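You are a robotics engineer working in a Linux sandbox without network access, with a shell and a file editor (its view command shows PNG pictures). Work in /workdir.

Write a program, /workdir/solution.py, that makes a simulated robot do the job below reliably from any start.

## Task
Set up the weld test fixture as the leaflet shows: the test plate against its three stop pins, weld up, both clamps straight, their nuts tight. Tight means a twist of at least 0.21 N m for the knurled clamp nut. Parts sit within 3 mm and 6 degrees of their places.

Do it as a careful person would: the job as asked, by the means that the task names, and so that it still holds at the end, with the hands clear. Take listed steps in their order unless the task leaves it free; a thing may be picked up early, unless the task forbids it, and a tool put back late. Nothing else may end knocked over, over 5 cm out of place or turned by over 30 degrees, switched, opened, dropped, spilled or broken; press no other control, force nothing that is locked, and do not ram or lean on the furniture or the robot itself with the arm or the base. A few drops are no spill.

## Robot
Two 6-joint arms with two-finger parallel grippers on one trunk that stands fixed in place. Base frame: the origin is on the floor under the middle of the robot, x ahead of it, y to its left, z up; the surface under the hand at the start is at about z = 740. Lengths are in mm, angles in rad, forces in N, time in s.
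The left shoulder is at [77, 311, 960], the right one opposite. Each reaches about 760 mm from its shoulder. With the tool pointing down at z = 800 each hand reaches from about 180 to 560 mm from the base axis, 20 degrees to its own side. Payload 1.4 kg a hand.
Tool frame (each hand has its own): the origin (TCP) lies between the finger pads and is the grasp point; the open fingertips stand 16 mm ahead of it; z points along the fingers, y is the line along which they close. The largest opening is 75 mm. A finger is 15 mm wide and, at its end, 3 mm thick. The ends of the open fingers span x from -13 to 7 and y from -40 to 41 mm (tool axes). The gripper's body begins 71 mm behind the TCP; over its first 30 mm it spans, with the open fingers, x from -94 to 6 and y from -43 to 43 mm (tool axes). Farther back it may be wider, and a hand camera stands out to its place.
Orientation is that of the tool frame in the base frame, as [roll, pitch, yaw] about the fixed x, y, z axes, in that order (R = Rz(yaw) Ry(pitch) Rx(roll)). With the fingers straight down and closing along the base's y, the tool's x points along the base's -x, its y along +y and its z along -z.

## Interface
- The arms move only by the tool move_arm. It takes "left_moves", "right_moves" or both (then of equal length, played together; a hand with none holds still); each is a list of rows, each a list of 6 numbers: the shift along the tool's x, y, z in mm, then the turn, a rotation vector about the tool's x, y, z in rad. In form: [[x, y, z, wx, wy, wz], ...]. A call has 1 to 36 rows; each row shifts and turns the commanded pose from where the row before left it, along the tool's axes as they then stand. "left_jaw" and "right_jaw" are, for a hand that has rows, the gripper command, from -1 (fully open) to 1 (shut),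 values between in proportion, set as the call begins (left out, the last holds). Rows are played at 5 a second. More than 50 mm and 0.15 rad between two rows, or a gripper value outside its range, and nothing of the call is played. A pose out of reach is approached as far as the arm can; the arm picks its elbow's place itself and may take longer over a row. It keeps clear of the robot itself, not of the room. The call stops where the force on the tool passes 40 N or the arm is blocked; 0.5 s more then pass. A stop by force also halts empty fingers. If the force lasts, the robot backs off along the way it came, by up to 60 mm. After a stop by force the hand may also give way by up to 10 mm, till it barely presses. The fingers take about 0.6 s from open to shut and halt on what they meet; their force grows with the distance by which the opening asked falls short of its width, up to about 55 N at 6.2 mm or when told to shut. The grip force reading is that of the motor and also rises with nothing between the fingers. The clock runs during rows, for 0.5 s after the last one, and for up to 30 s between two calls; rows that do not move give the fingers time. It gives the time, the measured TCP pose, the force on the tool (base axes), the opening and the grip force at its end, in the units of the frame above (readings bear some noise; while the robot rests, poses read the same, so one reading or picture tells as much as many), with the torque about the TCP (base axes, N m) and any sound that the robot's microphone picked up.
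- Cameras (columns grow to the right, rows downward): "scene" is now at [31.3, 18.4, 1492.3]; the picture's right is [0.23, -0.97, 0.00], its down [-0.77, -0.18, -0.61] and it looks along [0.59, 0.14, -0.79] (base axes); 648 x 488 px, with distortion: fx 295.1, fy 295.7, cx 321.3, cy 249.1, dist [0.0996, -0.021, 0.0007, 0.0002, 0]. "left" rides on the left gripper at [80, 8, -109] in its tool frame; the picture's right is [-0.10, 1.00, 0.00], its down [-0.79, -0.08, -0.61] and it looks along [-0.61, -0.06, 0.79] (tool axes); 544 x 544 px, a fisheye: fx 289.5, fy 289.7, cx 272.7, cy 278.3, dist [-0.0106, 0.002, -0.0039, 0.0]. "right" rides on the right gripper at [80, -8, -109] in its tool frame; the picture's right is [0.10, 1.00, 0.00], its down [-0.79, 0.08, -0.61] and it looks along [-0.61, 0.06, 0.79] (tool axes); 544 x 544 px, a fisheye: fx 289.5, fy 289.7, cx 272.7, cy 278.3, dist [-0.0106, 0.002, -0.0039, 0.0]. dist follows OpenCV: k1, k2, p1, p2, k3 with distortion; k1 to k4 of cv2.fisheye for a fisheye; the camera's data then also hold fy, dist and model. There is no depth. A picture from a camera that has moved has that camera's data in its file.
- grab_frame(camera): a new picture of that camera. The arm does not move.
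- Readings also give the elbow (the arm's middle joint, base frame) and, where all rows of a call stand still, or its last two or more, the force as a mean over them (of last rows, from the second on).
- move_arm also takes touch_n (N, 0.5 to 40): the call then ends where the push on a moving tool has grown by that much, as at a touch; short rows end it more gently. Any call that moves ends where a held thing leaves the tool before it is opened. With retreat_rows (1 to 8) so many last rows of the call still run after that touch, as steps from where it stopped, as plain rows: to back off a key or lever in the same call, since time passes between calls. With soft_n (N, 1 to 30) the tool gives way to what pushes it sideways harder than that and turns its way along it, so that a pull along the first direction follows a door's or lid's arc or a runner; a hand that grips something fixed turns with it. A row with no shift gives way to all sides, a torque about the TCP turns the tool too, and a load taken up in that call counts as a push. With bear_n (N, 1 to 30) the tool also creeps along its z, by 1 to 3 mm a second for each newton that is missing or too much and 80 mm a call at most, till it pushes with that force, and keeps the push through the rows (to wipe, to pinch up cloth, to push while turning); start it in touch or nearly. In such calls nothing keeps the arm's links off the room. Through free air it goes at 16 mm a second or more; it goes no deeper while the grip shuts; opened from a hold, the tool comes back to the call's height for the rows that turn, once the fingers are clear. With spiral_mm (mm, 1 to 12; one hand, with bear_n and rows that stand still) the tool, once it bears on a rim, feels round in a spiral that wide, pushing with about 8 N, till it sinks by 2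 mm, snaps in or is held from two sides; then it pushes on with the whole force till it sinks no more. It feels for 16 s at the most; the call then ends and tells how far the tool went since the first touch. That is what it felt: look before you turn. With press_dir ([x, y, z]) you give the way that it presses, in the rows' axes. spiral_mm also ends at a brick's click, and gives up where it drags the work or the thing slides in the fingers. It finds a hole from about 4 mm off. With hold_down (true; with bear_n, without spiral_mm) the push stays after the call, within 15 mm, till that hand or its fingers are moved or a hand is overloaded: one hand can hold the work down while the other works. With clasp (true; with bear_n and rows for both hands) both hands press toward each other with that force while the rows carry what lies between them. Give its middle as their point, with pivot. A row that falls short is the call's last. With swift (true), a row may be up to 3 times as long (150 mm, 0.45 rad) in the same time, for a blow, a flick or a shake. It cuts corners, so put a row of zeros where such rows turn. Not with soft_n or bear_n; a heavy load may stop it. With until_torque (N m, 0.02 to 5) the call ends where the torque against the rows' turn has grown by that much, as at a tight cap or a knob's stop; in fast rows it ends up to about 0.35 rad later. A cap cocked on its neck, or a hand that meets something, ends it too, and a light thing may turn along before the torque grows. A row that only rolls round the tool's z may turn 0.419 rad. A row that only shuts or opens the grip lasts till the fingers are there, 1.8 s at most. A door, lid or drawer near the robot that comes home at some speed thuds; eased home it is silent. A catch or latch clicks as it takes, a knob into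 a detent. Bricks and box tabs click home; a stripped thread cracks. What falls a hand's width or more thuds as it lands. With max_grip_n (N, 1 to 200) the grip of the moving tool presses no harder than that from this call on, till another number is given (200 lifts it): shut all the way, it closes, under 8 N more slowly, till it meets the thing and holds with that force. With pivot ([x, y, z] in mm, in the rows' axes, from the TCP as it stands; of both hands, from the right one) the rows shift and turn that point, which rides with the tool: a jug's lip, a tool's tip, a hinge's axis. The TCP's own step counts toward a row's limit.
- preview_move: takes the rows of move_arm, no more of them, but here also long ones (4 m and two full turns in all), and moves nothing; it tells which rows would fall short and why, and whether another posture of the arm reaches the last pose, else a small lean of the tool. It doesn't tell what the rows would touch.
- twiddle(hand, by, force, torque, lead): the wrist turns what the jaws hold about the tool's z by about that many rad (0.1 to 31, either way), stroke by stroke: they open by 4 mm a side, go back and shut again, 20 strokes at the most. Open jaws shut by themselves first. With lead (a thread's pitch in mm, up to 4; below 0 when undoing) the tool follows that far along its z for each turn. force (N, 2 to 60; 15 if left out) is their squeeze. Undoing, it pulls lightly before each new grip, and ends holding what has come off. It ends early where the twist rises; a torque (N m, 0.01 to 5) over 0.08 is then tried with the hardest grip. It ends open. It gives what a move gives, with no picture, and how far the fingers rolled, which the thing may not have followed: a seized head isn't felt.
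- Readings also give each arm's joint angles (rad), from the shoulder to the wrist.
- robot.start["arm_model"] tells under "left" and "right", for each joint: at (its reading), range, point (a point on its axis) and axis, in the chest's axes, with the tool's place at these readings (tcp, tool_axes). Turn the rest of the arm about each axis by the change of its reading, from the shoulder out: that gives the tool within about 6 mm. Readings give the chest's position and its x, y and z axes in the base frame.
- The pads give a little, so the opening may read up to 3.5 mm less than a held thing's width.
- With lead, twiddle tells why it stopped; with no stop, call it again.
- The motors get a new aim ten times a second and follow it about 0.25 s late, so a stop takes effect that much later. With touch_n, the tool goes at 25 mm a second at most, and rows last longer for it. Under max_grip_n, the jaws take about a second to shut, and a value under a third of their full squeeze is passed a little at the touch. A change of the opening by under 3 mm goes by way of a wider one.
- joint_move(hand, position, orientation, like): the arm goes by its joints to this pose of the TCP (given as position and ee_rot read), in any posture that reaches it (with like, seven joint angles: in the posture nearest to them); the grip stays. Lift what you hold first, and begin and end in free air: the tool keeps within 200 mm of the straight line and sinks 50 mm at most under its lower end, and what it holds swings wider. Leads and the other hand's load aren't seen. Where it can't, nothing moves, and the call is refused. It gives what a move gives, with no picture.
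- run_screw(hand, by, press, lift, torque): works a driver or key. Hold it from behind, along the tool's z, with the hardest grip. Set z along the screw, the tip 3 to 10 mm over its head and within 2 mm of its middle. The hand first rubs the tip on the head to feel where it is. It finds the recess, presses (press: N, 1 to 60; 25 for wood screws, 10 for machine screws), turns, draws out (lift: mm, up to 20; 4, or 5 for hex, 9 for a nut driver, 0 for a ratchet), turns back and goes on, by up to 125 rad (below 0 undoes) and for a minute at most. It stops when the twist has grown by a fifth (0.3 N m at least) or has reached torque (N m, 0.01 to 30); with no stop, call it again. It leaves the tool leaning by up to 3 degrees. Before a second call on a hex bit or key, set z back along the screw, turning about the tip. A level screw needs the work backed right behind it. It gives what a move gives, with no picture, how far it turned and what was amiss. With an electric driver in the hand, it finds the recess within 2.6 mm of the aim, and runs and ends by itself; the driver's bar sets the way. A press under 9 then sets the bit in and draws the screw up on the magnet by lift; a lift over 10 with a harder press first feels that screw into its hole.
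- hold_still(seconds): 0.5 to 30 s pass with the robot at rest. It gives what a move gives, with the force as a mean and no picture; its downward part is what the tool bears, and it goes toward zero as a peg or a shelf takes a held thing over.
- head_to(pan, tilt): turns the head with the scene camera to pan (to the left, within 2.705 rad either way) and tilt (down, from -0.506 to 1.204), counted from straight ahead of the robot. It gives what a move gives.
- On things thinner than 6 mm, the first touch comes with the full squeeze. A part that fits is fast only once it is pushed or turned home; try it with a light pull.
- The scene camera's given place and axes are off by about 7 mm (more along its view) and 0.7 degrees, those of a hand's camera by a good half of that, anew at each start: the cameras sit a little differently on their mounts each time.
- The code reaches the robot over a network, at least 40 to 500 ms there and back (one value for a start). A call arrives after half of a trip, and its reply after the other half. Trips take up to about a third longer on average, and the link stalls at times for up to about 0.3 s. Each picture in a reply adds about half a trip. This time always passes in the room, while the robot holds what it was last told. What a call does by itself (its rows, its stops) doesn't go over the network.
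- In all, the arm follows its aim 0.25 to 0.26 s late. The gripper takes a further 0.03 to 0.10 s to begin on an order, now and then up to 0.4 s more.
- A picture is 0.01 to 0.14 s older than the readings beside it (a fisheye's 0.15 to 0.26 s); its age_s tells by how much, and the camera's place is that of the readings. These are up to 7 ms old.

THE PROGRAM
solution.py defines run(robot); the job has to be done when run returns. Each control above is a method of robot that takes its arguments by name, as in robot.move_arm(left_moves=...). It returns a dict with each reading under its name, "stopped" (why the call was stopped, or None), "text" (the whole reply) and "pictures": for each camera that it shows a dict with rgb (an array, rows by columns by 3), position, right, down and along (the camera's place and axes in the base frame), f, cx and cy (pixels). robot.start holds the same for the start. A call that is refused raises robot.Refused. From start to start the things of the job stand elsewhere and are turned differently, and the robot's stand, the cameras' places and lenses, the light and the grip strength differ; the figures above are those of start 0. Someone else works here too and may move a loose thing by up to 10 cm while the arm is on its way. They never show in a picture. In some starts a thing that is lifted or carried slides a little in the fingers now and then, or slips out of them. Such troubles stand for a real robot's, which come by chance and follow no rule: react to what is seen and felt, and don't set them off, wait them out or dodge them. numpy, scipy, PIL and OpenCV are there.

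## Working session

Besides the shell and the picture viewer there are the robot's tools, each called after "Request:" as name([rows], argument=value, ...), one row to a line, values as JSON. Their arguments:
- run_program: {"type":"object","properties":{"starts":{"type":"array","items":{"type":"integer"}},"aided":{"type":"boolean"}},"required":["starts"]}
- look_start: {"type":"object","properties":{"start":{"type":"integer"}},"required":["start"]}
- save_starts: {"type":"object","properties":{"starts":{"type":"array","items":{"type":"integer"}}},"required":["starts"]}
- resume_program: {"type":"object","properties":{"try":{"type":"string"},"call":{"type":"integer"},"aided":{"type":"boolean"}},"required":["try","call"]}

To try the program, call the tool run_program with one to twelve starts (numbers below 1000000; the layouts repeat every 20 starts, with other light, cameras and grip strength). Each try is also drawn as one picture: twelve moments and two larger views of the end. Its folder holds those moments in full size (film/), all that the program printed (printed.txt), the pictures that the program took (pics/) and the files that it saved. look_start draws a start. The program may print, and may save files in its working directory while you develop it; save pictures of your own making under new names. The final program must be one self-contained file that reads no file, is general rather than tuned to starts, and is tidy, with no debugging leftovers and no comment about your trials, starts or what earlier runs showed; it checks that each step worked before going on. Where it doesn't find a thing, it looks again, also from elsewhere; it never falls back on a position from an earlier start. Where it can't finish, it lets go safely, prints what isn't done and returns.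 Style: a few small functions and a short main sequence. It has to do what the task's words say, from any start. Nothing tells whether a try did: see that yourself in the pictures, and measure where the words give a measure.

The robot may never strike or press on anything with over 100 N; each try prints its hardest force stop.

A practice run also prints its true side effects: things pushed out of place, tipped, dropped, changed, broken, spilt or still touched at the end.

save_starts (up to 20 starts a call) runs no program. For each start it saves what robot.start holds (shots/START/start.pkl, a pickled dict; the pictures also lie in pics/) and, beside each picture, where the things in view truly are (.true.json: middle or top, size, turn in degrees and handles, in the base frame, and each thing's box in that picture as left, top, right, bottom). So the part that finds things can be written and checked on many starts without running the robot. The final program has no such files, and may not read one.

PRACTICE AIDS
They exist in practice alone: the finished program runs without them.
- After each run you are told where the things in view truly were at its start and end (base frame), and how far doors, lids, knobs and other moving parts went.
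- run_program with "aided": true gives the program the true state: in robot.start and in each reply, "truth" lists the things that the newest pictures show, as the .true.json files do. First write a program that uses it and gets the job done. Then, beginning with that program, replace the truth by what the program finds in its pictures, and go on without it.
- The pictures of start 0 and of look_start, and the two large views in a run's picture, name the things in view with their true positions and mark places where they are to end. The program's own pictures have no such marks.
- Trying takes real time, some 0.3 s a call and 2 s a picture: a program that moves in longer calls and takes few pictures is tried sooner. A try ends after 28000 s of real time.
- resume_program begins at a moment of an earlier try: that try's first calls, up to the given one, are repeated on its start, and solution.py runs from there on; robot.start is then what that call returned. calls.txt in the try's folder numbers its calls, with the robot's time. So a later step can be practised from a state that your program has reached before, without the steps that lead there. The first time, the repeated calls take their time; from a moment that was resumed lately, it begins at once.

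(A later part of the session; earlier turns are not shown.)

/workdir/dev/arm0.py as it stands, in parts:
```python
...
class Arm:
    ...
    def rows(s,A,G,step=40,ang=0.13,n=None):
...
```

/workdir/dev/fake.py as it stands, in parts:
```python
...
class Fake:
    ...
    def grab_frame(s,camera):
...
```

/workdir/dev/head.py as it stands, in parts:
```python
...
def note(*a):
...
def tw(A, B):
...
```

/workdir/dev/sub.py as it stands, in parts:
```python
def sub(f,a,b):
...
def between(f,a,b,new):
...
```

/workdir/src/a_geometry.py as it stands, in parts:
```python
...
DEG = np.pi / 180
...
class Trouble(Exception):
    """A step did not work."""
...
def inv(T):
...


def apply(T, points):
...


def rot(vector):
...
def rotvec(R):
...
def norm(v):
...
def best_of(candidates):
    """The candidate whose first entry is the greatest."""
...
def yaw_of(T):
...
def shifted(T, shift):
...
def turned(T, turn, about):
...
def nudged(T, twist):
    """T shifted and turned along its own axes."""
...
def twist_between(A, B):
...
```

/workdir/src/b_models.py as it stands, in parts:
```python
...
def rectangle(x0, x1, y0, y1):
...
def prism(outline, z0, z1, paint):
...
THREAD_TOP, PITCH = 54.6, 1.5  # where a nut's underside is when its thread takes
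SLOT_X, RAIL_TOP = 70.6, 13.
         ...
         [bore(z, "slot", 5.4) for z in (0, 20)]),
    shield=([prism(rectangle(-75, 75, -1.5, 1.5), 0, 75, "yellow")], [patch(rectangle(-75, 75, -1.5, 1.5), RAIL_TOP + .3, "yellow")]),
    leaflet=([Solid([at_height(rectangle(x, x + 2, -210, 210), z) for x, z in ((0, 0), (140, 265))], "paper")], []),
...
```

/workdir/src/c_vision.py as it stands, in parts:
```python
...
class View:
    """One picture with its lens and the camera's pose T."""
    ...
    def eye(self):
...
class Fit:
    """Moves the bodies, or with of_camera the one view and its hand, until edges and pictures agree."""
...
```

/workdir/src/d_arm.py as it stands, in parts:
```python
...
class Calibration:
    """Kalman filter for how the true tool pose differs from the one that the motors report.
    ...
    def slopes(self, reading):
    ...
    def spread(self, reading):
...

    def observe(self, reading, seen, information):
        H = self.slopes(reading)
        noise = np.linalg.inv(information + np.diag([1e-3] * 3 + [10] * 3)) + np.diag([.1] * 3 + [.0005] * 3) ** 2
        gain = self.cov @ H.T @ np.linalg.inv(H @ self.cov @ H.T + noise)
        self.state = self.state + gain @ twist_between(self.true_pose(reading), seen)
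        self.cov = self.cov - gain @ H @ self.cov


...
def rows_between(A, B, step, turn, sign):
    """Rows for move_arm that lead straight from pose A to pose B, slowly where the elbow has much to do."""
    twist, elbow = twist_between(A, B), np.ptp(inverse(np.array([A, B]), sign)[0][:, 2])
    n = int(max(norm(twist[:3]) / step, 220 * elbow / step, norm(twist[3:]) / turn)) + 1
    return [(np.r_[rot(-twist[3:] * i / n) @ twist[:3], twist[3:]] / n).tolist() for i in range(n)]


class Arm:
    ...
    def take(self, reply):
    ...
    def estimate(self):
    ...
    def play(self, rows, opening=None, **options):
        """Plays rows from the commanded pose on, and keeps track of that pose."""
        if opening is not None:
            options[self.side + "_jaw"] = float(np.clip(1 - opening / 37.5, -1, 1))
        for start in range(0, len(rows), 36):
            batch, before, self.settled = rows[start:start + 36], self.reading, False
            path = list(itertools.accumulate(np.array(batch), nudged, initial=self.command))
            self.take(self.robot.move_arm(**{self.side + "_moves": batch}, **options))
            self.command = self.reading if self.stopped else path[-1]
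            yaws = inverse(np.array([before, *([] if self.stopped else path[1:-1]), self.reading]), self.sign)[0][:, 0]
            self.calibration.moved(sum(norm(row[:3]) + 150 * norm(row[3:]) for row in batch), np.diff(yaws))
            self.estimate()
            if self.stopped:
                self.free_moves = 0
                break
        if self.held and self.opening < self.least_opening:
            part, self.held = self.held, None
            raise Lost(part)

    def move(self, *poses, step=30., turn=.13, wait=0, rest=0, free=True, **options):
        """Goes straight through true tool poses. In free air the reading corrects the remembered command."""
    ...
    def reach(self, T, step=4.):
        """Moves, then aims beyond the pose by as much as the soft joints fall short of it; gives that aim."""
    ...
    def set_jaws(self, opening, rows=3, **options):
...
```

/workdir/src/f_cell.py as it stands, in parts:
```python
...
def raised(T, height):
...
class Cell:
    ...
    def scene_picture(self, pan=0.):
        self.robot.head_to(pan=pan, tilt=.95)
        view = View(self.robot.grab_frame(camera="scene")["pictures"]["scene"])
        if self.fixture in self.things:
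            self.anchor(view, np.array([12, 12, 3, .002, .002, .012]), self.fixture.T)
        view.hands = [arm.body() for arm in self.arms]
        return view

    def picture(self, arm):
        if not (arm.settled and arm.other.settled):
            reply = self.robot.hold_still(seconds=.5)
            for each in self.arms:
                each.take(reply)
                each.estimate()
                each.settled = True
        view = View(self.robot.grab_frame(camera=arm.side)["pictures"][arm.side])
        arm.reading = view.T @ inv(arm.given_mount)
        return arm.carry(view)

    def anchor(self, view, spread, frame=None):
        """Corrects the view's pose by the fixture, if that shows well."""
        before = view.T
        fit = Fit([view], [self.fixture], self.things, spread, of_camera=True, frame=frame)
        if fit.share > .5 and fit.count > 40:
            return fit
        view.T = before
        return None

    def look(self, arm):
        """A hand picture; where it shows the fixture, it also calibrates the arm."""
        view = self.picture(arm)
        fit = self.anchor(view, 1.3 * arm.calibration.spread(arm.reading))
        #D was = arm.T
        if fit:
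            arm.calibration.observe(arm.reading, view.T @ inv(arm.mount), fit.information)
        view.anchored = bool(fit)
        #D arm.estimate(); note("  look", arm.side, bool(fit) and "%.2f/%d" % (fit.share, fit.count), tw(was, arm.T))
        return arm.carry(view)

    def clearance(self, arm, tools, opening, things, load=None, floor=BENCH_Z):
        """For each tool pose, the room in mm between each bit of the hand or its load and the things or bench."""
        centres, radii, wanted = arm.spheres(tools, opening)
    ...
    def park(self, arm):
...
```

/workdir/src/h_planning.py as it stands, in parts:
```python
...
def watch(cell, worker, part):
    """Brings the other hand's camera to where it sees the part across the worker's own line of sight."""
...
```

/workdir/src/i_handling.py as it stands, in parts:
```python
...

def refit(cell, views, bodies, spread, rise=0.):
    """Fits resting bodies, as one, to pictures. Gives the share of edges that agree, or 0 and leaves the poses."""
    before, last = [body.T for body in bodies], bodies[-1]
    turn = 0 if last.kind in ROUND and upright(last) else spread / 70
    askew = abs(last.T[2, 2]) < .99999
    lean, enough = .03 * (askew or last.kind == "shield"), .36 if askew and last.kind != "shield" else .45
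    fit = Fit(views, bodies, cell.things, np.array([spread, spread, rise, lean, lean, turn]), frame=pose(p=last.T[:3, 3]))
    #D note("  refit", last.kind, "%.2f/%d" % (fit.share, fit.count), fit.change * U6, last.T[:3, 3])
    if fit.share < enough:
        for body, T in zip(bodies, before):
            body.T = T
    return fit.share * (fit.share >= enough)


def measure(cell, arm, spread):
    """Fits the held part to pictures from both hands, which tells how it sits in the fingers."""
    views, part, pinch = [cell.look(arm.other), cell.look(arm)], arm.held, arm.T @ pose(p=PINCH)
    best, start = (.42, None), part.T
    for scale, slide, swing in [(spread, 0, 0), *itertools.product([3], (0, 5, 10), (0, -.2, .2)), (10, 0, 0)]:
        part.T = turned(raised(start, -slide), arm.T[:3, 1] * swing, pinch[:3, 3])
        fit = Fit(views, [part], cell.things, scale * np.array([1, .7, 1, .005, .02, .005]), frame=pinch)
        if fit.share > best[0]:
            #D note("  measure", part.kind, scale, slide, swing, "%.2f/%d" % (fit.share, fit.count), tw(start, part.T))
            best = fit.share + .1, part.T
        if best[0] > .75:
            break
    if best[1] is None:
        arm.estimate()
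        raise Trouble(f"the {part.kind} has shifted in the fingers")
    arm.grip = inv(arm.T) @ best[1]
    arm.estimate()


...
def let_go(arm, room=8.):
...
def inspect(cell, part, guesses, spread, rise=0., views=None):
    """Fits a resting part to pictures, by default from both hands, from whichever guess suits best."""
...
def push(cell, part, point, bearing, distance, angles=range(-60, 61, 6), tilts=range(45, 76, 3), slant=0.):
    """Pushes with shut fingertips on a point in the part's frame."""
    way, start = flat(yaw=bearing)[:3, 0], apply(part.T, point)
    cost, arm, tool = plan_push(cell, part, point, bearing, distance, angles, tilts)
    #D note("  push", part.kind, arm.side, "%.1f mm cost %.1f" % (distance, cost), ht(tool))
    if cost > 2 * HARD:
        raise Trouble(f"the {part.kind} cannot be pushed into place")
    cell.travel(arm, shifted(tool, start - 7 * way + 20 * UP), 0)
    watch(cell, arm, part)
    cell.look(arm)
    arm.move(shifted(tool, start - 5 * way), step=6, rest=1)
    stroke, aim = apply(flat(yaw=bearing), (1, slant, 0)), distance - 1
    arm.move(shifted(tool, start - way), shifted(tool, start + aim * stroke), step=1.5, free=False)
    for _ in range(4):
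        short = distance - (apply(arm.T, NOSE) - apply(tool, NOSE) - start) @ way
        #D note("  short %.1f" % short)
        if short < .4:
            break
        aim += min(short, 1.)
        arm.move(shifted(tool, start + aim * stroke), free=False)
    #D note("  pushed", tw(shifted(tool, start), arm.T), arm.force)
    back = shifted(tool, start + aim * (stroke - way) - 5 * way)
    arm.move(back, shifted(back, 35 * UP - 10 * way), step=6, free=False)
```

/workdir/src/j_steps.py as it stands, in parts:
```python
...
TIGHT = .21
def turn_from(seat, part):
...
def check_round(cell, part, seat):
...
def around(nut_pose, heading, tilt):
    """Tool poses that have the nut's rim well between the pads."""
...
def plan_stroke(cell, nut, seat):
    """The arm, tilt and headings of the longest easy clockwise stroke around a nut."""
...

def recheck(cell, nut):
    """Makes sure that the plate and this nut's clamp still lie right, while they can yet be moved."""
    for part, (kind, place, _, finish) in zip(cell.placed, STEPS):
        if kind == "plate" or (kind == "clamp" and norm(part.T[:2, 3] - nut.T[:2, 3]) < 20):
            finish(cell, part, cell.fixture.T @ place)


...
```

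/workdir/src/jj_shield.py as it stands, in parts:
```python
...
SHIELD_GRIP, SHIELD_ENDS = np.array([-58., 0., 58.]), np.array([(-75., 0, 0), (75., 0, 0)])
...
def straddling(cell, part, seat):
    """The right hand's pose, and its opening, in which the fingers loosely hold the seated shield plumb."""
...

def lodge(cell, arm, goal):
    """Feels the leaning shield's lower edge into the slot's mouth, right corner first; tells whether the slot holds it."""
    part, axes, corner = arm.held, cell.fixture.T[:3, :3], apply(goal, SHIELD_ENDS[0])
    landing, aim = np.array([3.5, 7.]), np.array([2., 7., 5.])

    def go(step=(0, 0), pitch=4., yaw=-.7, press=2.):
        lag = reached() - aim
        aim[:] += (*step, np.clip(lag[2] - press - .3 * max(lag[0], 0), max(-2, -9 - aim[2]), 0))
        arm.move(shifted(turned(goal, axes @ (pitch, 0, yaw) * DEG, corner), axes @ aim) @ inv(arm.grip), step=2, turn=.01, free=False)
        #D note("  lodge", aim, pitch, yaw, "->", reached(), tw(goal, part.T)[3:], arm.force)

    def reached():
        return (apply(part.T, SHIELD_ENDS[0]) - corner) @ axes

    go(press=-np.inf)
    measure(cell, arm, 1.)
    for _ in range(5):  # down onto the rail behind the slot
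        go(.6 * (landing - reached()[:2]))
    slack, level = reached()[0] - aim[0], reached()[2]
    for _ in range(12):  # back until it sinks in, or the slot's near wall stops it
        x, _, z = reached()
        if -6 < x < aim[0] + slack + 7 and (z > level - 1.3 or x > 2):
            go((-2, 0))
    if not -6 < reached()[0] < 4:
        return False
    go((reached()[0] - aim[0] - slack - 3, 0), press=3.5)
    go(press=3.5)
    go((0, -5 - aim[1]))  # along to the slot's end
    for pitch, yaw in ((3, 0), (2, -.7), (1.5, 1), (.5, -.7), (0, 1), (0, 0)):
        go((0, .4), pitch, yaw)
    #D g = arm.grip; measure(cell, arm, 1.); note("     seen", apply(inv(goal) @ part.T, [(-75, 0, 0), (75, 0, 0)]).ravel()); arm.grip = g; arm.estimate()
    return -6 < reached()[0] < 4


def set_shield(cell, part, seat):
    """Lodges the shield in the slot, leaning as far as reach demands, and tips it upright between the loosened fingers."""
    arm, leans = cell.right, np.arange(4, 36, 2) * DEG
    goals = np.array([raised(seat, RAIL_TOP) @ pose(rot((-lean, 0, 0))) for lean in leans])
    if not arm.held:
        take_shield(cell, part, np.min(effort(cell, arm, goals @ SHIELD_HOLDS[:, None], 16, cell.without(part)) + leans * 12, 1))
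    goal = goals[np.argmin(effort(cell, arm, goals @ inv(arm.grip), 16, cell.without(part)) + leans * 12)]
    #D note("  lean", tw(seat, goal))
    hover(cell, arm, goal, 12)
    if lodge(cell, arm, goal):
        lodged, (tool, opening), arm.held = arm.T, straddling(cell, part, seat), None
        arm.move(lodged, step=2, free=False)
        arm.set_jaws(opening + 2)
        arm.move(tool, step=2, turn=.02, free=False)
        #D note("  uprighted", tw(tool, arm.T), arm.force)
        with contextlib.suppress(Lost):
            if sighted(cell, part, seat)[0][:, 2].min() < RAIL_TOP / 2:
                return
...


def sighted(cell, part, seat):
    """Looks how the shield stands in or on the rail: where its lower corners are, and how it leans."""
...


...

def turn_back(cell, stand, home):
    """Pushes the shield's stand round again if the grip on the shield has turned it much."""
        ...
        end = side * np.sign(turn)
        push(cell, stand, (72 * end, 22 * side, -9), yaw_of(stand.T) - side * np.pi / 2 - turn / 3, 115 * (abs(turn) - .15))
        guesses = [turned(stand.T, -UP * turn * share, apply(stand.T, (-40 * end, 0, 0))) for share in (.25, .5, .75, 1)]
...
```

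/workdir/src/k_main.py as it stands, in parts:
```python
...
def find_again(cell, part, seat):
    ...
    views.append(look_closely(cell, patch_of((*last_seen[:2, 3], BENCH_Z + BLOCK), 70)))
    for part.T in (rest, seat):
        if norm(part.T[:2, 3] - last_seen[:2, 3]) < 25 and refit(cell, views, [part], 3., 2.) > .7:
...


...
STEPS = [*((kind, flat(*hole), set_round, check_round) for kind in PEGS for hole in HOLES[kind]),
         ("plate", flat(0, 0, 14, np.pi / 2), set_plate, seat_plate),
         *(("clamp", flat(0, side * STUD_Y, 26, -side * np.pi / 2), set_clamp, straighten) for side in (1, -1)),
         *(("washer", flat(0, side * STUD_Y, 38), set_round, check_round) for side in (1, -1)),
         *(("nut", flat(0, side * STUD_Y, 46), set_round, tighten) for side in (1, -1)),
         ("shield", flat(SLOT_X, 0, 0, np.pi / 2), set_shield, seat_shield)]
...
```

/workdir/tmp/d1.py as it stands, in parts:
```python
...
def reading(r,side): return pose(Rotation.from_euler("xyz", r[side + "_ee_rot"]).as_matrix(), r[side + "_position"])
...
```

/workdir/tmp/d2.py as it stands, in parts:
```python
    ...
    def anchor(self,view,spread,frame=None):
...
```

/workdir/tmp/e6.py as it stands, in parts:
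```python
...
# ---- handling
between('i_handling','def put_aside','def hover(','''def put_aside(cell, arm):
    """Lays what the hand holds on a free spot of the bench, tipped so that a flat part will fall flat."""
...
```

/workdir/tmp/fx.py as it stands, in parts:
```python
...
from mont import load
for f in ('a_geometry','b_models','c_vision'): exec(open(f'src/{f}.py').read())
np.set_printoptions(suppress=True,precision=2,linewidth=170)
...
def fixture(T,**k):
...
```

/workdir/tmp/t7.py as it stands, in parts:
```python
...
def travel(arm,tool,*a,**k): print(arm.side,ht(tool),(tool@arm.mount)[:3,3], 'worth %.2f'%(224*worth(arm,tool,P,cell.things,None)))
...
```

```bash
cd /workdir && cat tmp/s3.py; cat dev/sub.py; cat dev/ds.py; grep -A22 "  lean" runs/021_start90/log.txt | grep -E "lodge|seen|upr" | head -19 | cut -c1-150; cat src/ii_dislodging.py
```

```text
import sys; sys.path.insert(0,'dev')
from ds import *
G['note']=lambda *a:None
def model(h,z=RAIL_TOP+.3,w=1.5,l=75): return Body('shield',[prism(rectangle(-l, l, -w, w), 0, h, "yellow")], [patch(rectangle(-l, l, -w, w), z, "yellow")])
M={'75':model(75),'74.3':model(74.3),'73.6':model(73.6),'73':model(73),'72.4':model(72.4),'73.6z':model(73.6,14),'73.6w':model(73.6,w=1.3),'73.6l':model(73.6,l=74.6)}
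res={k:[] for k in M}
for f in sorted(glob.glob('tmp/ds/shield_02[01]*')):
    if '93_' in f: continue
    V,S,b,d=load(f); fx=next(s for s in S if s.kind=='fixture')
    if d['opening']<18: continue
    out=''
    for k,b in M.items():
        b.T=fx.T@flat(SLOT_X,0,0,np.pi/2)
        fit=Fit(V,[b],S,np.array([1,.2,.01,.05,0,0]),frame=b.T@flat(z=6)); res[k].append((fit.share,fit.count))
        if k in('75','73.6'): out+=' | %.2f %.1f %.1f %.1f'%(fit.share,*(fit.change*U6)[[0,1,3]])
    print(f[14:-4],out,flush=True)
for k in M: print(k,np.mean(res[k],0).round(3).tolist())
def sub(f,a,b):
    f='/workdir/src/'+f.removesuffix('.py')+'.py' if '/' not in f else f
    s=open(f).read(); assert s.count(a)==1,(f,a,s.count(a)); open(f,'w').write(s.replace(a,b))
def between(f,a,b,new):
    "replace from the start of a up to the start of b"
    f='/workdir/src/'+f.removesuffix('.py')+'.py' if '/' not in f else f
    s=open(f).read(); assert s.count(a)==1,(f,a,s.count(a)); i=s.index(a); j=s.index(b,i+len(a)) if b else len(s); open(f,'w').write(s[:i]+new+s[j:])
"""from ds import * : current build + loaders of harvested cases"""
from env import *
import pickle
from replay import sheet
from cases import overlay
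def body_of(d):
    if d['kind']!='hand': return make(d['kind'],d['T'].copy())
    S=[object.__new__(Solid) for _ in d['solids']]
    for s,x in zip(S,d['solids']): vars(s).update(x); s.paint=PAINT['hand']
    return Body('hand',S,T=d['T'])
def load(f):
    d=pickle.load(open(f,'rb')); V=[]
    for x in d['views']:
        v=object.__new__(View); vars(v).update(x); v.rgb=v.rgb.astype(np.float32); v.hands=[body_of(h) for h in x['hands']]; V.append(v)
    return V,[body_of(b) for b in d['scene']],body_of(d['body']),d
1059   lodge [2. 7. 5.] 4.0 -0.7 -> [0.4 1.9 5.8] [ 3.2  0.3 -1. ] [ 5.   0.6 -1.6]
1063   lodge [ 5.3 10.1  4.5] 4.0 -0.7 -> [3.6 7.1 6.9] [ 3.6  0.1 -0.7] [-6.5 -1.8 -0.3]
1064   lodge [ 5.2 10.   4.5] 4.0 -0.7 -> [2.8 6.8 5.6] [ 3.6  0.2 -0.8] [ 7.1  1.  -2. ]
1065   lodge [ 5.6 10.2  3.6] 4.0 -0.7 -> [4.3 7.2 6.4] [ 3.7  0.  -0.8] [-6.4 -1.1 -1.2]
1066   lodge [ 5.2 10.   3.6] 4.0 -0.7 -> [4.3 7.2 6.5] [ 3.7  0.  -0.8] [-5.2 -0.9 -0.3]
1067   lodge [4.6 9.9 3.6] 4.0 -0.7 -> [2.6 6.6 4.6] [ 3.6  0.4 -0.8] [ 5.5  0.7 -0.6]
1068   lodge [2.6 9.9 2.6] 4.0 -0.7 -> [0.8 6.3 2.9] [ 3.4  0.5 -0.8] [ 5.3  0.7 -0.5]
1069   lodge [-0.2  9.9  0.6] 4.0 -0.7 -> [-3.9  7.3  1.5] [ 3.5  0.5 -0.8] [ 7.6  1.1 -0.8]
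1070   lodge [-0.2  9.9 -1.4] 4.0 -0.7 -> [-1.8  5.6  1.2] [ 3.6  0.3 -0.9] [-8.7 -1.3 -1.4]
1071   lodge [-0.2 -5.  -1.4] 4.0 -0.7 -> [-1.4 -9.2  0.8] [ 3.8  0.3 -1.1] [ 7.2  1.3 -0.7]
1072   lodge [-0.2 -4.6 -1.4] 3 0 -> [-2.  -7.9  0.2] [ 3.   0.2 -0.5] [-6.1 -0.1 -1.4]
1073   lodge [-0.2 -4.2 -1.8] 2 -0.7 -> [-1.3 -5.5  0.1] [ 2.1  0.1 -0.4] [ 4.8 -0.9  1.2]
1098   lodge [2. 7. 5.] 4.0 -0.7 -> [0.8 2.3 5.7] [ 3.4  0.4 -1.3] [ 8.4  1.6 -0.3]
1102   lodge [5.2 8.9 3. ] 4.0 -0.7 -> [4.9 6.1 5.3] [ 3.6  0.1 -1.2] [-6.4 -1.3 -0.7]
1103   lodge [4.3 9.4 3. ] 4.0 -0.7 -> [2.  5.6 1.4] [ 3.5  0.5 -1.3] [ 7.9  0.9 -1.4]
1104   lodge [ 5.3 10.3  1. ] 4.0 -0.7 -> [3.6 8.  3.1] [ 3.7  0.3 -1.1] [ 0.4 -0.5 -0.7]
1105   lodge [5.2 9.6 1. ] 4.0 -0.7 -> [3.2 7.6 2. ] [ 3.7  0.3 -1.1] [ 0.7 -0.2  0.1]
1106   lodge [5.4 9.3 0. ] 4.0 -0.7 -> [3.8 6.5 0.9] [ 3.5  0.3 -1.3] [-4.  -0.1 -1.1]
1107   lodge [ 3.4  9.3 -1.1] 4.0 -0.7 -> [ 2.1  6.1 -2.7] [ 3.5  0.4 -1.3] [ 6.6  1.5 -1.3]
# ---------------------------------------------------------------- parts that lie awkwardly

def rough_holds(cell, part, things):
    """Ways of getting the fingers around a part, squarely or not: minus the effort, arm, tool pose and opening."""
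    is_round, radius = part.kind in ROUND, part.solids[0].radius
    axis, corners = part.T[:3, 2 * is_round], apply(part.T, np.vstack([s.points for s in part.solids]))
    for turn, setback in grid(np.arange(0, 360, 6) * DEG, (-.35, 0, .35) if is_round else (0, .25)).T:
        heading, skew = np.arctan2(axis[1], axis[0]) + turn, wrap(turn, np.pi / (1 + is_round)) * norm(axis[:2])
        frame = flat(*part.middle, heading) @ flat(-setback * radius)
        local = apply(inv(frame), corners)
        between = local[np.abs(local[:, 0]) < np.abs(local[:, 0]).min() + 8]
        high, middle, width = between.max(0), (between.min(0) + between.max(0)) / 2, np.ptp(between[:, 1])
        if width < 71 and abs(skew) < .7 and abs(wrap(heading)) < 2.2:
            rise, tilt = grid((-1, max(high[2] - middle[2] - 6, 0)), np.arange(6, 61, 3) * DEG)
            tools, opening = pinching(apply(frame, middle * (0, 1, 1) + np.outer(rise, UP)), heading, tilt), min(width + 8, 75)
            for arm in cell.arms:
                cost = np.max([effort(cell, arm, tools, w, things) for w in (opening, min(width, WIDTH[part.kind]))], 0) + rise / 4
                yield -cost.min() - (skew / .25) ** 2 - 3 * abs(setback), arm, tools[cost.argmin()], opening


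def sliding(part, point, way):
    """The poses, mm by mm, of a part when a fingertip that does not slip moves one of its points."""
    T, solid = part.T, part.solids[0]
    while True:
        lever = np.cross(UP, T[:3, :3] @ (point - solid.middle))
        T = shifted(turned(T, UP * (lever @ way) / (.3 * solid.radius ** 2 + lever @ lever), apply(T, point)), way)
        yield T


def shoves(cell, part):
    """Pushes that the part has room to follow: the effort of gripping it afterwards, its pose then, and the push."""
    things, outline = cell.without(part), part.outline()
    bottom, room = apply(part.T, outline)[:, 2].min(), min(gap(apply(part.T, outline), things), 0) - 1.5
    for bearing, aside in grid(np.arange(0, 360, 15) * DEG, (0,) if part.kind in ROUND else (-.7, 0, .7)).T:
        frame = flat(*part.middle, bearing) @ flat(-100, aside * part.solids[0].radius)
        way, start = frame[:3, 0], frame[:3, 3]
        depths = [cast(start + s * frame[:3, 1], way[None], [part])[0][0] for s in (-2, 2)]
        if np.isfinite(sum(depths)) and np.ptp(depths) < 4:
            point = apply(inv(part.T), (start + min(depths) * way) * (1, 1, 0) + (bottom + 10) * UP)
            for distance, T in zip((12, 24, 36, 48), itertools.islice(sliding(part, point, way), 11, None, 12)):
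                if gap(apply(T, outline), things) < room:
                    break
                yield taking(cell, part, T)[1].min() + distance / 12, T, (point, bearing, distance)


def shove(cell, part, to_beat):
    """Pushes the part to where it is easier to grip, if there is such a push."""
    fingers_as = range(-180, 180, 12), range(24, 55, 6)
    offers = sorted(shoves(cell, part), key=lambda offer: offer[0])[:30]
    merit, T, stroke = best_of([(-np.inf, None, None)] + [
        (-np.sqrt(min(after, 1e4)) - plan_push(cell, part, *stroke, *fingers_as)[0] / 3, T, stroke) for after, T, stroke in offers])
    #D note("  shove", merit, stroke, T is not None and tw(part.T, T))
    if merit ** 2 >= to_beat:
        return False
    push(cell, part, *stroke, *fingers_as)
    part.T = T
    return True


def dislodge(cell, part):
    """Gets a part that no hand can grip well to a better place; tells whether it has moved the part."""
    square = taking(cell, part, part.T)[1].min()
    if square < 8 or part.holder:
        return False
    ease, arm, tool, opening = best_of(rough_holds(cell, part, cell.without(part)))
    #D note("  dislodge square %.1f rough %.1f" % (square, -ease), arm.side, ht(tool), opening)
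    least = min(square, -ease)
    if least < 14 or not shove(cell, part, least):
        if square < 3 - ease or -ease > 2 * HARD:
            return False
        grip(cell, arm, part, inv(part.T) @ tool, opening, (8, opening - 5))
        lift(arm, 30)
        put_aside(cell, arm)
    if not is_there(cell, part):
        raise Lost(part)
    return True
```

```bash
cd /workdir && ./lg 021_start94 327 450 | grep -v watch | cut -c1-190 | head -70; export OMP_NUM_THREADS=1; python3 tmp/d3.py | head -24 | cut -c1-170
```

```text
327   refit post 0.88/75 [ 0.5 -0.5  0.2  0.  -0.  -0. ] [572.7 107.5 762.2]
327   RESULT post [ 0.5 -0.5  0.2  0.  -0.  -0. ]
327 STEP plate [ 0.  0. 14.]
327   plan plate left take 3.2 on 1.6 direct 4.7 from [651 224 744] h-62 t51 to [569  -4 782] h-84 t51 True
331   refit plate 0.83/104 [13.1  0.8  1.1  0.   0.  -0.4] [664.4 225.2 741.1]
334   refit plate 0.40/40 [ 4.9 -6.8 -1.1  0.   0.  -0.4] [669.3 218.4 739.9]
334 TROUBLE the plate is not where it was ['do_step', 'set_plate', 'bring', 'grip']
344   find washer [('0.23', array([ 588., -354.]))]
344   MOVED washer [-0.1  0.2  0.   0.   0.  -0.1]
348   refit plate 0.73/109 [-8.6 -3.4 -3.8  0.  -0.  -0.2] [655.8 221.8 737.2]
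348   plan plate left take 6.3 on 2.7 direct 9.0 from [651 231 742] h-63 t51 to [568   6 783] h-82 t52 True
351   refit plate 0.19/24 [-9.9  6.5 -0.5 -0.   0.   1.8] [645.9 228.3 736.7]
351 TROUBLE the plate is not where it was ['do_step', 'set_plate', 'bring', 'grip']
361   refit plate 0.73/105 [-3.5  1.9  1.7 -0.   0.   0.1] [652.3 223.7 738.9]
361   plan plate left take 3.0 on 2.7 direct 5.7 from [648 233 743] h-63 t51 to [568   6 783] h-82 t52 True
364   refit plate 0.86/106 [ 8.4  0.7  1.2  0.   0.  -0.1] [660.7 224.4 740. ]
367   refit plate 0.27/29 [-2.2 -1.2 -0.9  0.   0.   0.5] [658.5 223.2 739.1]
367 TROUBLE the plate is not where it was ['do_step', 'set_plate', 'bring', 'grip']
377   refit plate 0.75/107 [-4.6 -2.3 -2.8  0.  -0.  -0.1] [656.1 222.1 737.2]
377   dislodge square 40.3 rough 1.4 left [656 222 744] h-57 t51 59.29402211192962
381   refit plate 0.85/109 [-5.   1.1  2.3  0.   0.   0.2] [651.1 223.1 739.5]
384   refit plate 0.70/78 [-0.1 -0.3  0.2 -0.   0.   0.2] [651.  222.8 739.7]
386   at grasp [-1.  -0.8 -0.1 -0.2  0.5 -0.4] [-1.7  0.1  0.7]
387   closed [-0.5 -0.7 -1.  -0.2  0.2 -0.3] [-3.8  0.2  0.6] 49.6
390   set down [ 1.2 -1.3  0.  -0.1 -0.1  0.1] [-0.5  2.   5.3]
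401   pin down plate 1.20 [402.9   0.2 746.6] [  0.7  -0.2 100. ]
401   plan plate left take 0.5 on 1.5 direct 2.0 from [403   0 745] h-38 t48 to [569  -4 782] h-84 t48 True
404   refit plate 0.77/100 [ 1.2 -1.1 -0.5 -0.2  0.1 -0.1] [404.1  -0.9 740.1]
407   refit plate 0.79/92 [ 0.2 -0.2 -0.   0.1 -0.2  0.1] [404.3  -1.1 740. ]
411   at grasp [-0.3 -0.5  2.1 -0.5 -0.3  0. ] [ 0.3 -0.3  2.2]
412   closed [-0.   0.5  2.  -0.6 -0.1 -0. ] [-2.1  0.  -0.1] 49.6
413   plate goal [ -4.5  -6.1   1.4  -9.4  -0.1 179.8]
418   measure plate 1.5 0 0 0.69/103 [ 0.6  0.9  1.7  0.3  0.  -0.2]
422   measure plate 0.7 0 0 0.72/89 [-0.   0.1 -0.1  0.1  0.2 -0.1]
423   set down [-0.   0.1  0.4  0.1  0.4  0.3] [-2.4  2.   1.1]
428   refit plate 0.83/152 [ 1.8  1.4 -0.  -0.   0.   0. ] [570.8  -2.7 776. ]
428   gaps [3.1 3.1 4.9] [-2.7 -4.6 -0.  -0.   0.   0. ]
428   push plate left 5.1 mm cost 0.5 [-10   2  -5] h-17 t45
440   pushed [ 4.2 -2.3 -1.6 -0.4  0.8 -0.5] [-5.9  1.9  1.1]
444   refit plate 0.75/152 [-0.3 -4.9 -0.  -0.  -0.  -0.4] [573.2  -3.  776. ]
444   refit plate 0.74/150 [-0.3  0.  -0.  -0.  -0.  -0.4] [573.3  -2.9 776. ]
444   refit plate 0.74/149 [ 2.5 -0.3  0.  -0.  -0.  -0.5] [573.2  -2.9 776. ]
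444   gaps [0.8 0.4 5.1] [-0.3 -4.9 -0.  -0.  -0.  -0.4]
444   push plate right 7.1 mm cost 1.7 [-5 -8 -6] h43 t54
0 0.4 5 anch 0.40 corr [1.8 2.8 3.1] moving [1.4 4.5 4.5]
0.4 0.5 7 anch 0.57 corr [1.5 2.  2. ] moving [0.9 3.3 5.7]
0.5 0.55 7 anch 1.00 corr [1.1 2.3 2.8] moving [0.1 1.5 2. ]
0.55 0.6 62 anch 0.85 corr [0.5 2.8 7.7] moving [0.1 0.8 1.9]
0.6 0.65 78 anch 0.87 corr [0.9 2.4 5. ] moving [0.1 0.7 2. ]
0.65 0.7 208 anch 0.89 corr [0.7 1.8 4.6] moving [0.1 0.8 2.4]
0.7 0.8 718 anch 0.92 corr [0.7 1.8 3.9] moving [0.1 0.6 2.5]
0.8 1 820 anch 0.93 corr [0.6 1.5 3.4] moving [0.1 0.6 3.4]
1 1.5 1380 anch 0.96 corr [ 0.3  1.3 14.9] moving [0.1 0.2 2. ]
1.5 3 2258 anch 0.94 corr [ 0.6  1.9 27.4] moving [0.1 0.2 1.5]
('60', 524, 'right') True 1.5 1.2 [0.042, 1.299, 0.0, 0.527, 1.028, 0.794, -1.056] [8.7, 0.6, -0.8]
('60', 527, 'right') True 0.5 0.1 [0.037, 1.401, 0.0, 0.504, 0.948, 0.787, -1.068] [2.9, 0.3, 1.5]
('61', 763, 'right') True 2.9 0.0 [0.836, 1.365, 0.0, 0.552, 0.99, 2.505, -1.946] [0.3, 1.0, -1.4]
('61', 855, 'right') True 1.1 0.1 [-0.171, 1.344, 0.0, 0.517, 1.072, 0.358, -1.3] [1.7, -0.7, 1.3]
('64', 792, 'right') True 0.9 0.1 [-0.365, 1.342, 0.0, 0.456, 1.244, 0.421, -1.424] [-1.6, 1.7, 0.4]
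('65', 282, 'left') True 2.1 0.1 [-0.279, 1.379, 0.0, 0.559, 0.717, 0.862, -0.785] [2.8, 1.8, 0.8]
('65', 1008, 'right') True 0.6 0.1 [-0.161, 1.447, 0.0, 0.328, 0.873, 0.37, -1.065] [-1.1, 0.6, 2.0]
('66', 281, 'left') False 0.0 0.1 [0.304, 1.239, 0.0, 0.55, 0.955, 2.213, 1.051] [-6.1, 3.0, -0.3]
('67', 914, 'right') True 1.8 0.9 [-0.346, 1.311, 0.0, 0.492, 1.302, 0.405, -1.635] [-6.2, 4.7, 1.1]
('76', 299, 'left') True 2.0 0.0 [-0.093, 1.307, 0.0, 0.499, 0.826, 0.874, -0.906] [-2.8, 0.1, 1.1]
('76', 302, 'left') True 0.5 0.0 [-0.087, 1.389, 0.0, 0.527, 0.716, 0.873, -0.913] [-3.3, 0.3, 0.7]
('79', 282, 'left') False 0.0 1.9 [-0.103, 1.279, 0.0, 0.55, 0.686, 0.852, -0.831] [-11.4, -1.9, 1.0]
('79', 854, 'right') False 0.0 1.7 [0.356, 1.346, 0.0, 0.461, 0.806, 2.642, 0.972] [3.4, 1.1, 0.2]
('82', 306, 'left') True 2.8 0.1 [0.012, 1.253, 0.0, 0.532, 1.222, 0.82, -1.497] [-7.4, -0.6, -0.1]
```

```bash
cd /workdir && cat > tmp/e8.py <<'EOF'
import sys; sys.path.insert(0,'dev')
from sub import *
# 1 rounding
sub('d_arm','''    return [(np.r_[rot(-twist[3:] * i / n) @ twist[:3], twist[3:]] / n).tolist() for i in range(n)]
''','''    return [np.r_[rot(-twist[3:] * i / n) @ twist[:3], twist[3:]] / n for i in range(n)]


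def rounded(rows):
    """Rows in the robot's own steps of 0.1 mm; what is rounded off goes into the next row that moves."""
    rest = np.eye(4)
    for row in np.array(rows):
        rest = nudged(rest, row)
        row = np.r_[rest[:3, 3].round(1), rotvec(rest[:3, :3]).round(4)] if row.any() else row
        rest = inv(nudged(np.eye(4), row)) @ rest
        yield row.tolist()
''')
sub('d_arm','batch, before, self.settled = rows[start:start + 36], self.reading, False','batch, before, self.settled = list(rounded(rows[start:start + 36])), self.reading, False')
# 7 steady pictures, wide anchor
between('f_cell','        if not (arm.settled and arm.other.settled):','        view = View(self.robot.grab_frame(camera=arm.side)','''        """A hand picture, taken once both arms have come to rest."""
        for _ in range(8):
            if arm.settled and arm.other.settled:
                break
            reply = self.robot.hold_still(seconds=.5)
            for each in self.arms:
                each.settled = norm(each.reading[:3, 3] - reply[each.side + "_position"]) < .8
                each.take(reply)
                each.estimate()
''')
between('f_cell','        fit = self.anchor(view, 1.3 * arm.calibration.spread(arm.reading))','        #D arm.estimate(); note("  look"','''        #D was = arm.T
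        for doubt, enough in ((0, .5), (7, .65)):
            fit = self.anchor(view, 1.3 * arm.calibration.spread(arm.reading) + doubt * Calibration.DRIFT_SIZE, enough)
            if fit:
                arm.calibration.observe(arm.reading, view.T @ inv(arm.mount), fit.information, doubt)
                view.anchored = True
                #D if doubt: note("  DOUBT")
                break
''')
between('f_cell','    def anchor(self, view, spread, frame=None):','    def look(self, arm):','''    def anchor(self, view, spread, enough=.5, frame=None):
        """Corrects the view's pose by the fixture, if that shows well."""
        before = [(mover, mover.T) for mover in (view, *view.hands)]
        fit = Fit([view], [self.fixture], self.things, spread, of_camera=True, frame=frame)
        if fit.share > enough and fit.count > 40:
            return fit
        for mover, T in before:
            mover.T = T
        return None

''')
sub('f_cell','.002, .002, .012]), self.fixture.T)','.002, .002, .012]), frame=self.fixture.T)')
sub('d_arm','''    def observe(self, reading, seen, information):
        H = self.slopes(reading)
''','''    def observe(self, reading, seen, information, doubt):
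        """Takes in a tool pose seen by the camera; doubt says how many times more drift than usual was needed to find it."""
        H = self.slopes(reading)
        self.cov[self.DRIFT, self.DRIFT] += np.diag(doubt * self.DRIFT_SIZE) ** 2
''')
# 6 washer
sub('i_handling','''def refit(cell, views''','''def least_share(part):
    """How much of a part's edges must agree with the pictures: less for grey steel, which is faint in shadow."""
    return .3 if part.kind == "washer" else .43


def refit(cell, views''')
sub('i_handling','''.36 if askew and last.kind != "shield" else .45''','''min(least_share(last), .36 if askew and last.kind != "shield" else 1)''')
sub('i_handling','best, start = (.42, None), part.T','best, start = (least_share(part), None), part.T')
# 5 push
sub('i_handling','        if short < .4:','        if short < .4 or arm.stopped:')
sub('jj_shield','22 * side, -9)','22 * side, -6)')
EOF
python3 tmp/e8.py; grep -n "anchor(" src/*.py; grep -B3 -A12 "STOPPED" runs/021_start88/log.txt | grep -v look | cut -c1-200 | head -50; grep STOPPED runs/0[12]*/log.txt | cut -d: -f2- | cut -d' ' -f2- | sed -E 's/[0-9.]+/N/g' | sort | uniq -c
```

```text
src/f_cell.py:32:            self.anchor(view, np.array([12, 12, 3, .002, .002, .012]), frame=self.fixture.T)
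src/f_cell.py:50:    def anchor(self, view, spread, enough=.5, frame=None):
src/f_cell.py:65:            fit = self.anchor(view, 1.3 * arm.calibration.spread(arm.reading) + doubt * Calibration.DRIFT_SIZE, enough)
429   at grasp [-0.3  0.2 -0.6 -0.1  0.   0. ] [ 1.  -1.2 -2.3]
430   closed [-0.2  0.3 -0.6 -0.   0.   0. ] [-0.6  0.6  0. ] 21.4
431   travel left [551.7  92.7 855. ] top 880 merit 4.0
432 STOPPED stopped in row 24 (left hand): the held thing left the tool; the commanded pose is now the measured one
432 TROUBLE the clamp is not where it was ['do_step', 'set_clamp', 'mate', 'hover', 'travel', 'follow', 'move', 'play']
432   travel left [260. 460. 990.] top 990 merit 4.0
435   presence [('shield', '0.53'), ('rack', '0.90'), ('clamp', '0.76'), ('nut', '0.42'), ('nut', '0.33'), ('washer', '0.53'), ('washer', '0.39')]
436   travel left [487.2  99.2 865.4] top 991 merit 10.0
439   refit clamp 0.22/16 [-1.6  1.6 -1.6  0.   0.  -0.5] [549.8  87.  786.4]
439   find clamp [('0.66', array([519., 118.])), ('0.66', array([519., 118.]))]
439   travel left [515.5 120.8 869.2] top 869 merit 10.0
443   travel right [517.1 112.4 867.8] top 990 merit 10.0
443   travel left [260. 460. 990.] top 990 merit 10.0
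--
906   watch [np.int64(106), np.int64(108), np.int64(138)] 17
906   travel left [525.4 -91.9 880.2] top 883 merit 10.0
911 STOPPED stopped in row 18 (right hand): the force on the tool passed its limit at 40 N (the readings are from after the stop); the commanded pose is now the measured one
911   short 48.2
912 STOPPED stopped in row 2 (right hand): the force on the tool passed its limit at 46 N (the readings are from after the stop); the commanded pose is now the measured one
912   short 48.4
913 STOPPED stopped in row 2 (right hand): the force on the tool passed its limit at 56 N (the readings are from after the stop); the commanded pose is now the measured one
913   short 47.5
914 STOPPED stopped in row 2 (right hand): the force on the tool passed its limit at 46 N (the readings are from after the stop); the commanded pose is now the measured one
914   short 48.1
915 STOPPED stopped in row 2 (right hand): the force on the tool passed its limit at 56 N (the readings are from after the stop); the commanded pose is now the measured one
915   pushed [-4.5 -2.7 -4.5 -4.9 10.1 -1.4] [ 1.3 -1.7  6.3]
917   travel right [ 564.6 -236.8  865.4] top 865 merit 10.0
917   travel left [260. 460. 990.] top 990 merit 4.0
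922   refit stand 0.88/73 [-1.9 -1.6 -0.   0.  -0.   7.6] [ 627.4 -235.4  760.7]
922   refit stand 0.84/69 [-5.4 -5.  -0.   0.  -0.  15. ] [ 628.3 -236.4  760.7]
922   refit stand 0.81/67 [-11.6  -5.2  -0.    0.   -0.   22.3] [ 626.9 -234.7  760.7]
922   refit stand 0.50/43 [-22.1   0.5   0.   -0.   -0.   29.4] [ 621.4 -227.8  760.7]
922   STAND [-17.4   7.9  -0.   -0.   -0.   29.5]
922   push stand right 42.0 mm cost 2.2 [-9 -4 -5] h18 t45
923   travel right [ 543.3 -203.1  780. ] top 863 merit 4.0
924   watch [np.int64(106), np.int64(108), np.int64(138)] 17
     53 STOPPED injected
      1 STOPPED stopped (left hand): the force on the tool passed its limit at N N (the readings are from after the stop); the commanded pose is now the measured one
      4 STOPPED stopped in row N (left hand): the force on the tool passed its limit at N N (the readings are from after the stop); the commanded pose is now the measured one
      7 STOPPED stopped in row N (left hand): the held thing left the tool; the commanded pose is now the measured one
      1 STOPPED stopped in row N (left hand): the torque grew by the amount asked; the commanded pose is now the measured one
     18 STOPPED stopped in row N (right hand): the force on the tool passed its limit at N N (the readings are from after the stop); the commanded pose is now the measured one
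     11 STOPPED stopped in row N (right hand): the held thing left the tool; the commanded pose is now the measured one
      2 STOPPED stopped in row N (right hand): the torque grew by the amount asked; the commanded pose is now the measured one
```

```bash
cd /workdir && cat > tmp/e9.py <<'EOF'
import sys; sys.path.insert(0,'dev')
from sub import *
between('j_steps','def recheck(cell, nut):',None,'''def strokes(cell, nut, seat, way):
    """Turns a nut down (way 1) or up (way -1); after each stroke, yields the arm and the nut's height over its seat."""
    arm, tilt, headings = plan_stroke(cell, nut, seat)
    #D note("  strokes", way, arm.side, tilt / DEG, headings[[0, -1]] / DEG)
    height, swept = nut.T[2, 3] - seat[2, 3], headings[::way]
    for stroke in range(int(14 * 2 * np.pi / np.ptp(headings))):
        nut.T, anew = raised(seat, height), stroke == 0 or arm.stopped
        if anew:
            cell.travel(arm, raised(around(nut.T, swept[-1], tilt), 25), 44)
            cell.park(arm.other)
            cell.look(arm)
        arm.move(*around(nut.T, swept[::-1], tilt), step=8 if anew else 16, opening=44, wait=2, free=False)
        if stroke % 3 == 0 and refit(cell, [cell.look(arm)], [nut], .4, 1.5):
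            height = max(nut.T[2, 3] - seat[2, 3], 0)
        swept, squeeze = (headings[::way], 32) if height > .6 else (headings[::way][:11], 200)
        arc = around(raised(seat, height), swept, tilt)
        arm.move(arc[0], arc[0], *arc, step=16, opening=0, free=False, max_grip_n=squeeze)
        #D note("  stroke", stroke, "h %.1f" % height, tw(arc[-1], arm.T), arm.torque[2], arm.opening)
        height = max(height - way * PITCH * np.ptp(swept) / (2 * np.pi), 0)
        yield arm, height


def run_down(cell, nut, seat):
    """Turns the nut until it is down and has withstood more than the twist asked."""
    twists, firm = [.1] * 9, 0
    for arm, height in strokes(cell, nut, seat, 1):
        twists.append(arm.torque[2])
        twist = twists[-1] - np.median(twists)  # less the joints' friction
        firm += (height < 1.2) * (3 if twist > 2 * TIGHT else twist > TIGHT or "force" in str(arm.stopped))
        if firm >= 3:
            break
    let_go(arm, 14)
    watch(cell, arm, nut)
    check_round(cell, nut, seat)
    if firm < 3:
        raise Trouble("a nut does not get tight")


def has_stayed(cell, part, seat):
    inspect(cell, part, [part.T], 4.)
    #D note("  after", part.kind, tw(seat, part.T))
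    return abs(turn_from(seat, part)) < 4.8 * DEG and norm(part.T[:2, 3] - seat[:2, 3]) < 2.6


def tighten(cell, nut, seat):
    """Tightens a nut on a plate and a clamp that lie right; if it drags them out of place, slackens it again."""
    beneath = [(part, cell.fixture.T @ place, finish) for part, (kind, place, _, finish) in zip(cell.placed, STEPS)
               if kind == "plate" or (kind == "clamp" and norm(part.T[:2, 3] - seat[:2, 3]) < 20)]
    for part, place, finish in beneath:
        finish(cell, part, place)
    run_down(cell, nut, seat)
    if not all(has_stayed(cell, part, place) for part, place, _ in beneath):
        let_go(next(arm for arm, height in strokes(cell, nut, seat, -1) if height > 1), 14)
        raise Trouble("a nut has dragged its clamp or the plate along")


''')
between('jj_shield','def lodge(cell, arm, goal):','def set_shield(','''def lodge(cell, arm, goal):
    """Feels the leaning shield's lower edge into the slot's mouth, right corner first; tells whether the slot holds it."""
    part, axes, corners = arm.held, cell.fixture.T[:3, :3], apply(goal, SHIELD_ENDS)
    landing, aim, pull, skew = np.array([3.5, 7.]), np.array([2., 7., 5.]), 5., 0.

    def go(step, pitch=4., yaw=-.7, press=2.):
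        lag = reached() - aim
        press += .3 * max(lag[0], 0) + max(reached()[2], 0)
        aim[:] += (*step, np.clip(lag[2] - press, max(-2, -9 - aim[2]), 0))
        T = shifted(turned(goal, axes @ (pitch, 0, yaw + skew) * DEG, corners[0]), axes @ aim)
        arm.move(T @ inv(arm.grip), step=2, turn=.01, free=False)
        #D note("  lodge", aim, pitch, yaw, "->", reached(), tw(goal, part.T)[3:], arm.force)

    def reached(end=0):
        return (apply(part.T, SHIELD_ENDS) - corners)[end] @ axes

    def seen():
        measure(cell, arm, 1.)
        #D note("     seen", reached(), reached(1))
        return reached()

    go((0, 0), press=-np.inf)
    seen()
    for _ in range(5):  # down onto the rail behind the slot
        go(.6 * (landing - reached()[:2]))
    for _ in range(10):  # back until the corner is in the slot
        if seen()[0] < 1.5:
            break
        go((-2.5, 0))
    for _ in range(4):  # along to the slot's end, and rocking the other corner down
        if abs(reached()[0]) > 2 or reached()[1] < -2.5:
            break
        go((-3 - aim[0], 0), press=3.5)
        go((0, 0), press=3.5)
        go((0, -pull - aim[1]))
        for pitch, yaw in ((3, 0), (2, -.7), (1.5, 1), (.5, -.7), (0, 1), (0, 0)):
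            go((0, .4), pitch, yaw)
        if np.all(np.abs(seen()[:2] - (0, -.6)) < (2, 1.8)) and abs(reached(1)[0]) < 2.5:
            return True
        pull, skew = pull + max(reached()[1], 0), skew + .4 * reached(1)[0]
    return False


''')
between('jj_shield','def sighted(cell, part, seat):','def turn_back(','''def stances(seat):
    """The ways in which the shield may stand in its slot, on the rail, or with one end on the rail."""
    twists = [(0, 0, 0, lean, 0, 0) for lean in (0, -.04, .04, -.085, .085)]
    twists += [(x, 0, z, lean, pitch, 0) for x, z, pitch in ((0, RAIL_TOP, 0), (3, 6.3, -.085), (-3, 6.3, .085)) for lean in (-.04, .04)]
    return [nudged(seat, twist) for twist in np.array(twists)]


def sighted(cell, part, seat):
    """Looks how the shield stands in or on the rail: where its lower corners are, and how it leans."""
    views, fits = [cell.look(arm) for arm in cell.arms], []
    inspect(cell, part, stances(seat), 2., 2., views)
    ends = apply(inv(seat) @ part.T, SHIELD_ENDS)
    #D note("  ends", ends.ravel(), tw(seat, part.T))
    if ends[:, 2].max() < 5:  # the slot leaves it little else than to lean
        for part.T in stances(seat)[:5]:
            fits.append((Fit(views, [part], cell.things, np.array([1, .3, 0, .04, 0, 0]), frame=raised(seat, 6)).count, part.T))
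        part.T = best_of(fits)[1]
        #D note("  leans", [(round(c), round(twist_between(seat, T)[3] / DEG, 1)) for c, T in fits])
    return ends, twist_between(seat, part.T)[3]


def seat_shield(cell, part, seat):
    """Pushes the shield along while an end rides on the rail, and stands it plumb with the fingers astride it."""
    arm, (astride, opening) = cell.right, straddling(cell, part, seat)
    tool, balance = astride if norm(arm.T[:3, 3] - astride[:3, 3]) < 15 else None, .7 * DEG
    for attempt in range(30):
        ends, lean = sighted(cell, part, seat)
        riding = np.sign(ends[1, 2] - ends[0, 2]) * (ends[:, 2].max() > 5)
        if tool is not None and not riding and abs(lean - balance) > (.6 + .02 * attempt) * DEG:
            tool = shifted(tool, seat[:3, 1] * np.clip(50 * (lean - balance), -2.5, 2.5))
            arm.move(tool, step=1, free=False)
        elif tool is not None:
            let_go(arm, 18)
            tool = None
        elif riding:
            push(cell, part, (76 * riding, -5, 30), yaw_of(cell.fixture.T) - riding * np.pi / 2, abs(ends[:, 0].mean()) + 3,
                 riding * np.arange(70, 111, 10))
        elif abs(lean - .5 * DEG) < 2.5 * DEG:
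            return
        else:
            balance = np.clip(balance - np.sign(lean) * .4 * DEG, -1.5 * DEG, 2 * DEG)
            cell.travel(arm, raised(astride, 25), opening + 20)
            watch(cell, arm, part)
            cell.look(arm)
            tool = arm.reach(astride)
            arm.set_jaws(opening + 2)
    raise Trouble("the shield does not stand plumb in its slot")


''')
sub('b_models','prism(rectangle(-75, 75, -1.5, 1.5), 0, 75, "yellow")','prism(rectangle(-75, 75, -1.5, 1.5), 0, 74.2, "yellow")')
sub('k_main','    for part.T in (rest, seat):','    for part.T in (rest, *(stances(seat) if part.kind == "shield" else [seat])):')
EOF
python3 tmp/e9.py; grep -n "75\b" src/e_finding.py src/g_survey.py | head; grep -n "shield" src/e_finding.py src/g_survey.py; cat dev/env.py
```

```text
src/e_finding.py:4:    return (np.abs(points[..., 0] - 530) < 290) & (np.abs(points[..., 1]) < 520) & (points[..., 2] < BENCH_Z + 75)
src/e_finding.py:107:    solid, start, may_sink = body.solids[0], body.middle, 14 if body.kind == "shield" else 2
src/g_survey.py:7:RESTS = dict(fixture=spun(flat(z=BLOCK), 80), shield=spun(flat(z=8), 180), rack=spun(flat(z=BLOCK), 180),
src/g_survey.py:9:QUALITY = dict(fixture=.3, plate=.3, clamp=.3, shield=.17, rack=.17, nut=.15, washer=.15)
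src/g_survey.py:51:    if body.kind == "shield":
src/g_survey.py:98:    locate(cell, [make(kind) for kind in ("shield", "rack", "plate", "clamp", "clamp", "nut", "nut", "washer", "washer")])
"""from env import * : current dev build as globals; cp(run,call) restores a cell"""
import sys,glob,base64,os; sys.path.insert(0,'/workdir'); sys.path.insert(0,'/workdir/dev')
import build as _b
G={'__name__':'sol'}; exec(_b.build(['dev']),G); G['_D'].update(replay=True,log=sys.stdout)
globals().update({k:v for k,v in G.items() if not k.startswith('__')})
def cps(run): return sorted(glob.glob(f'/workdir/runs/{run}/cp*.pkl'))
def cp(run,i=-1): return restore(None,base64.b64encode(open(cps(run)[i],'rb').read()))[0]
```

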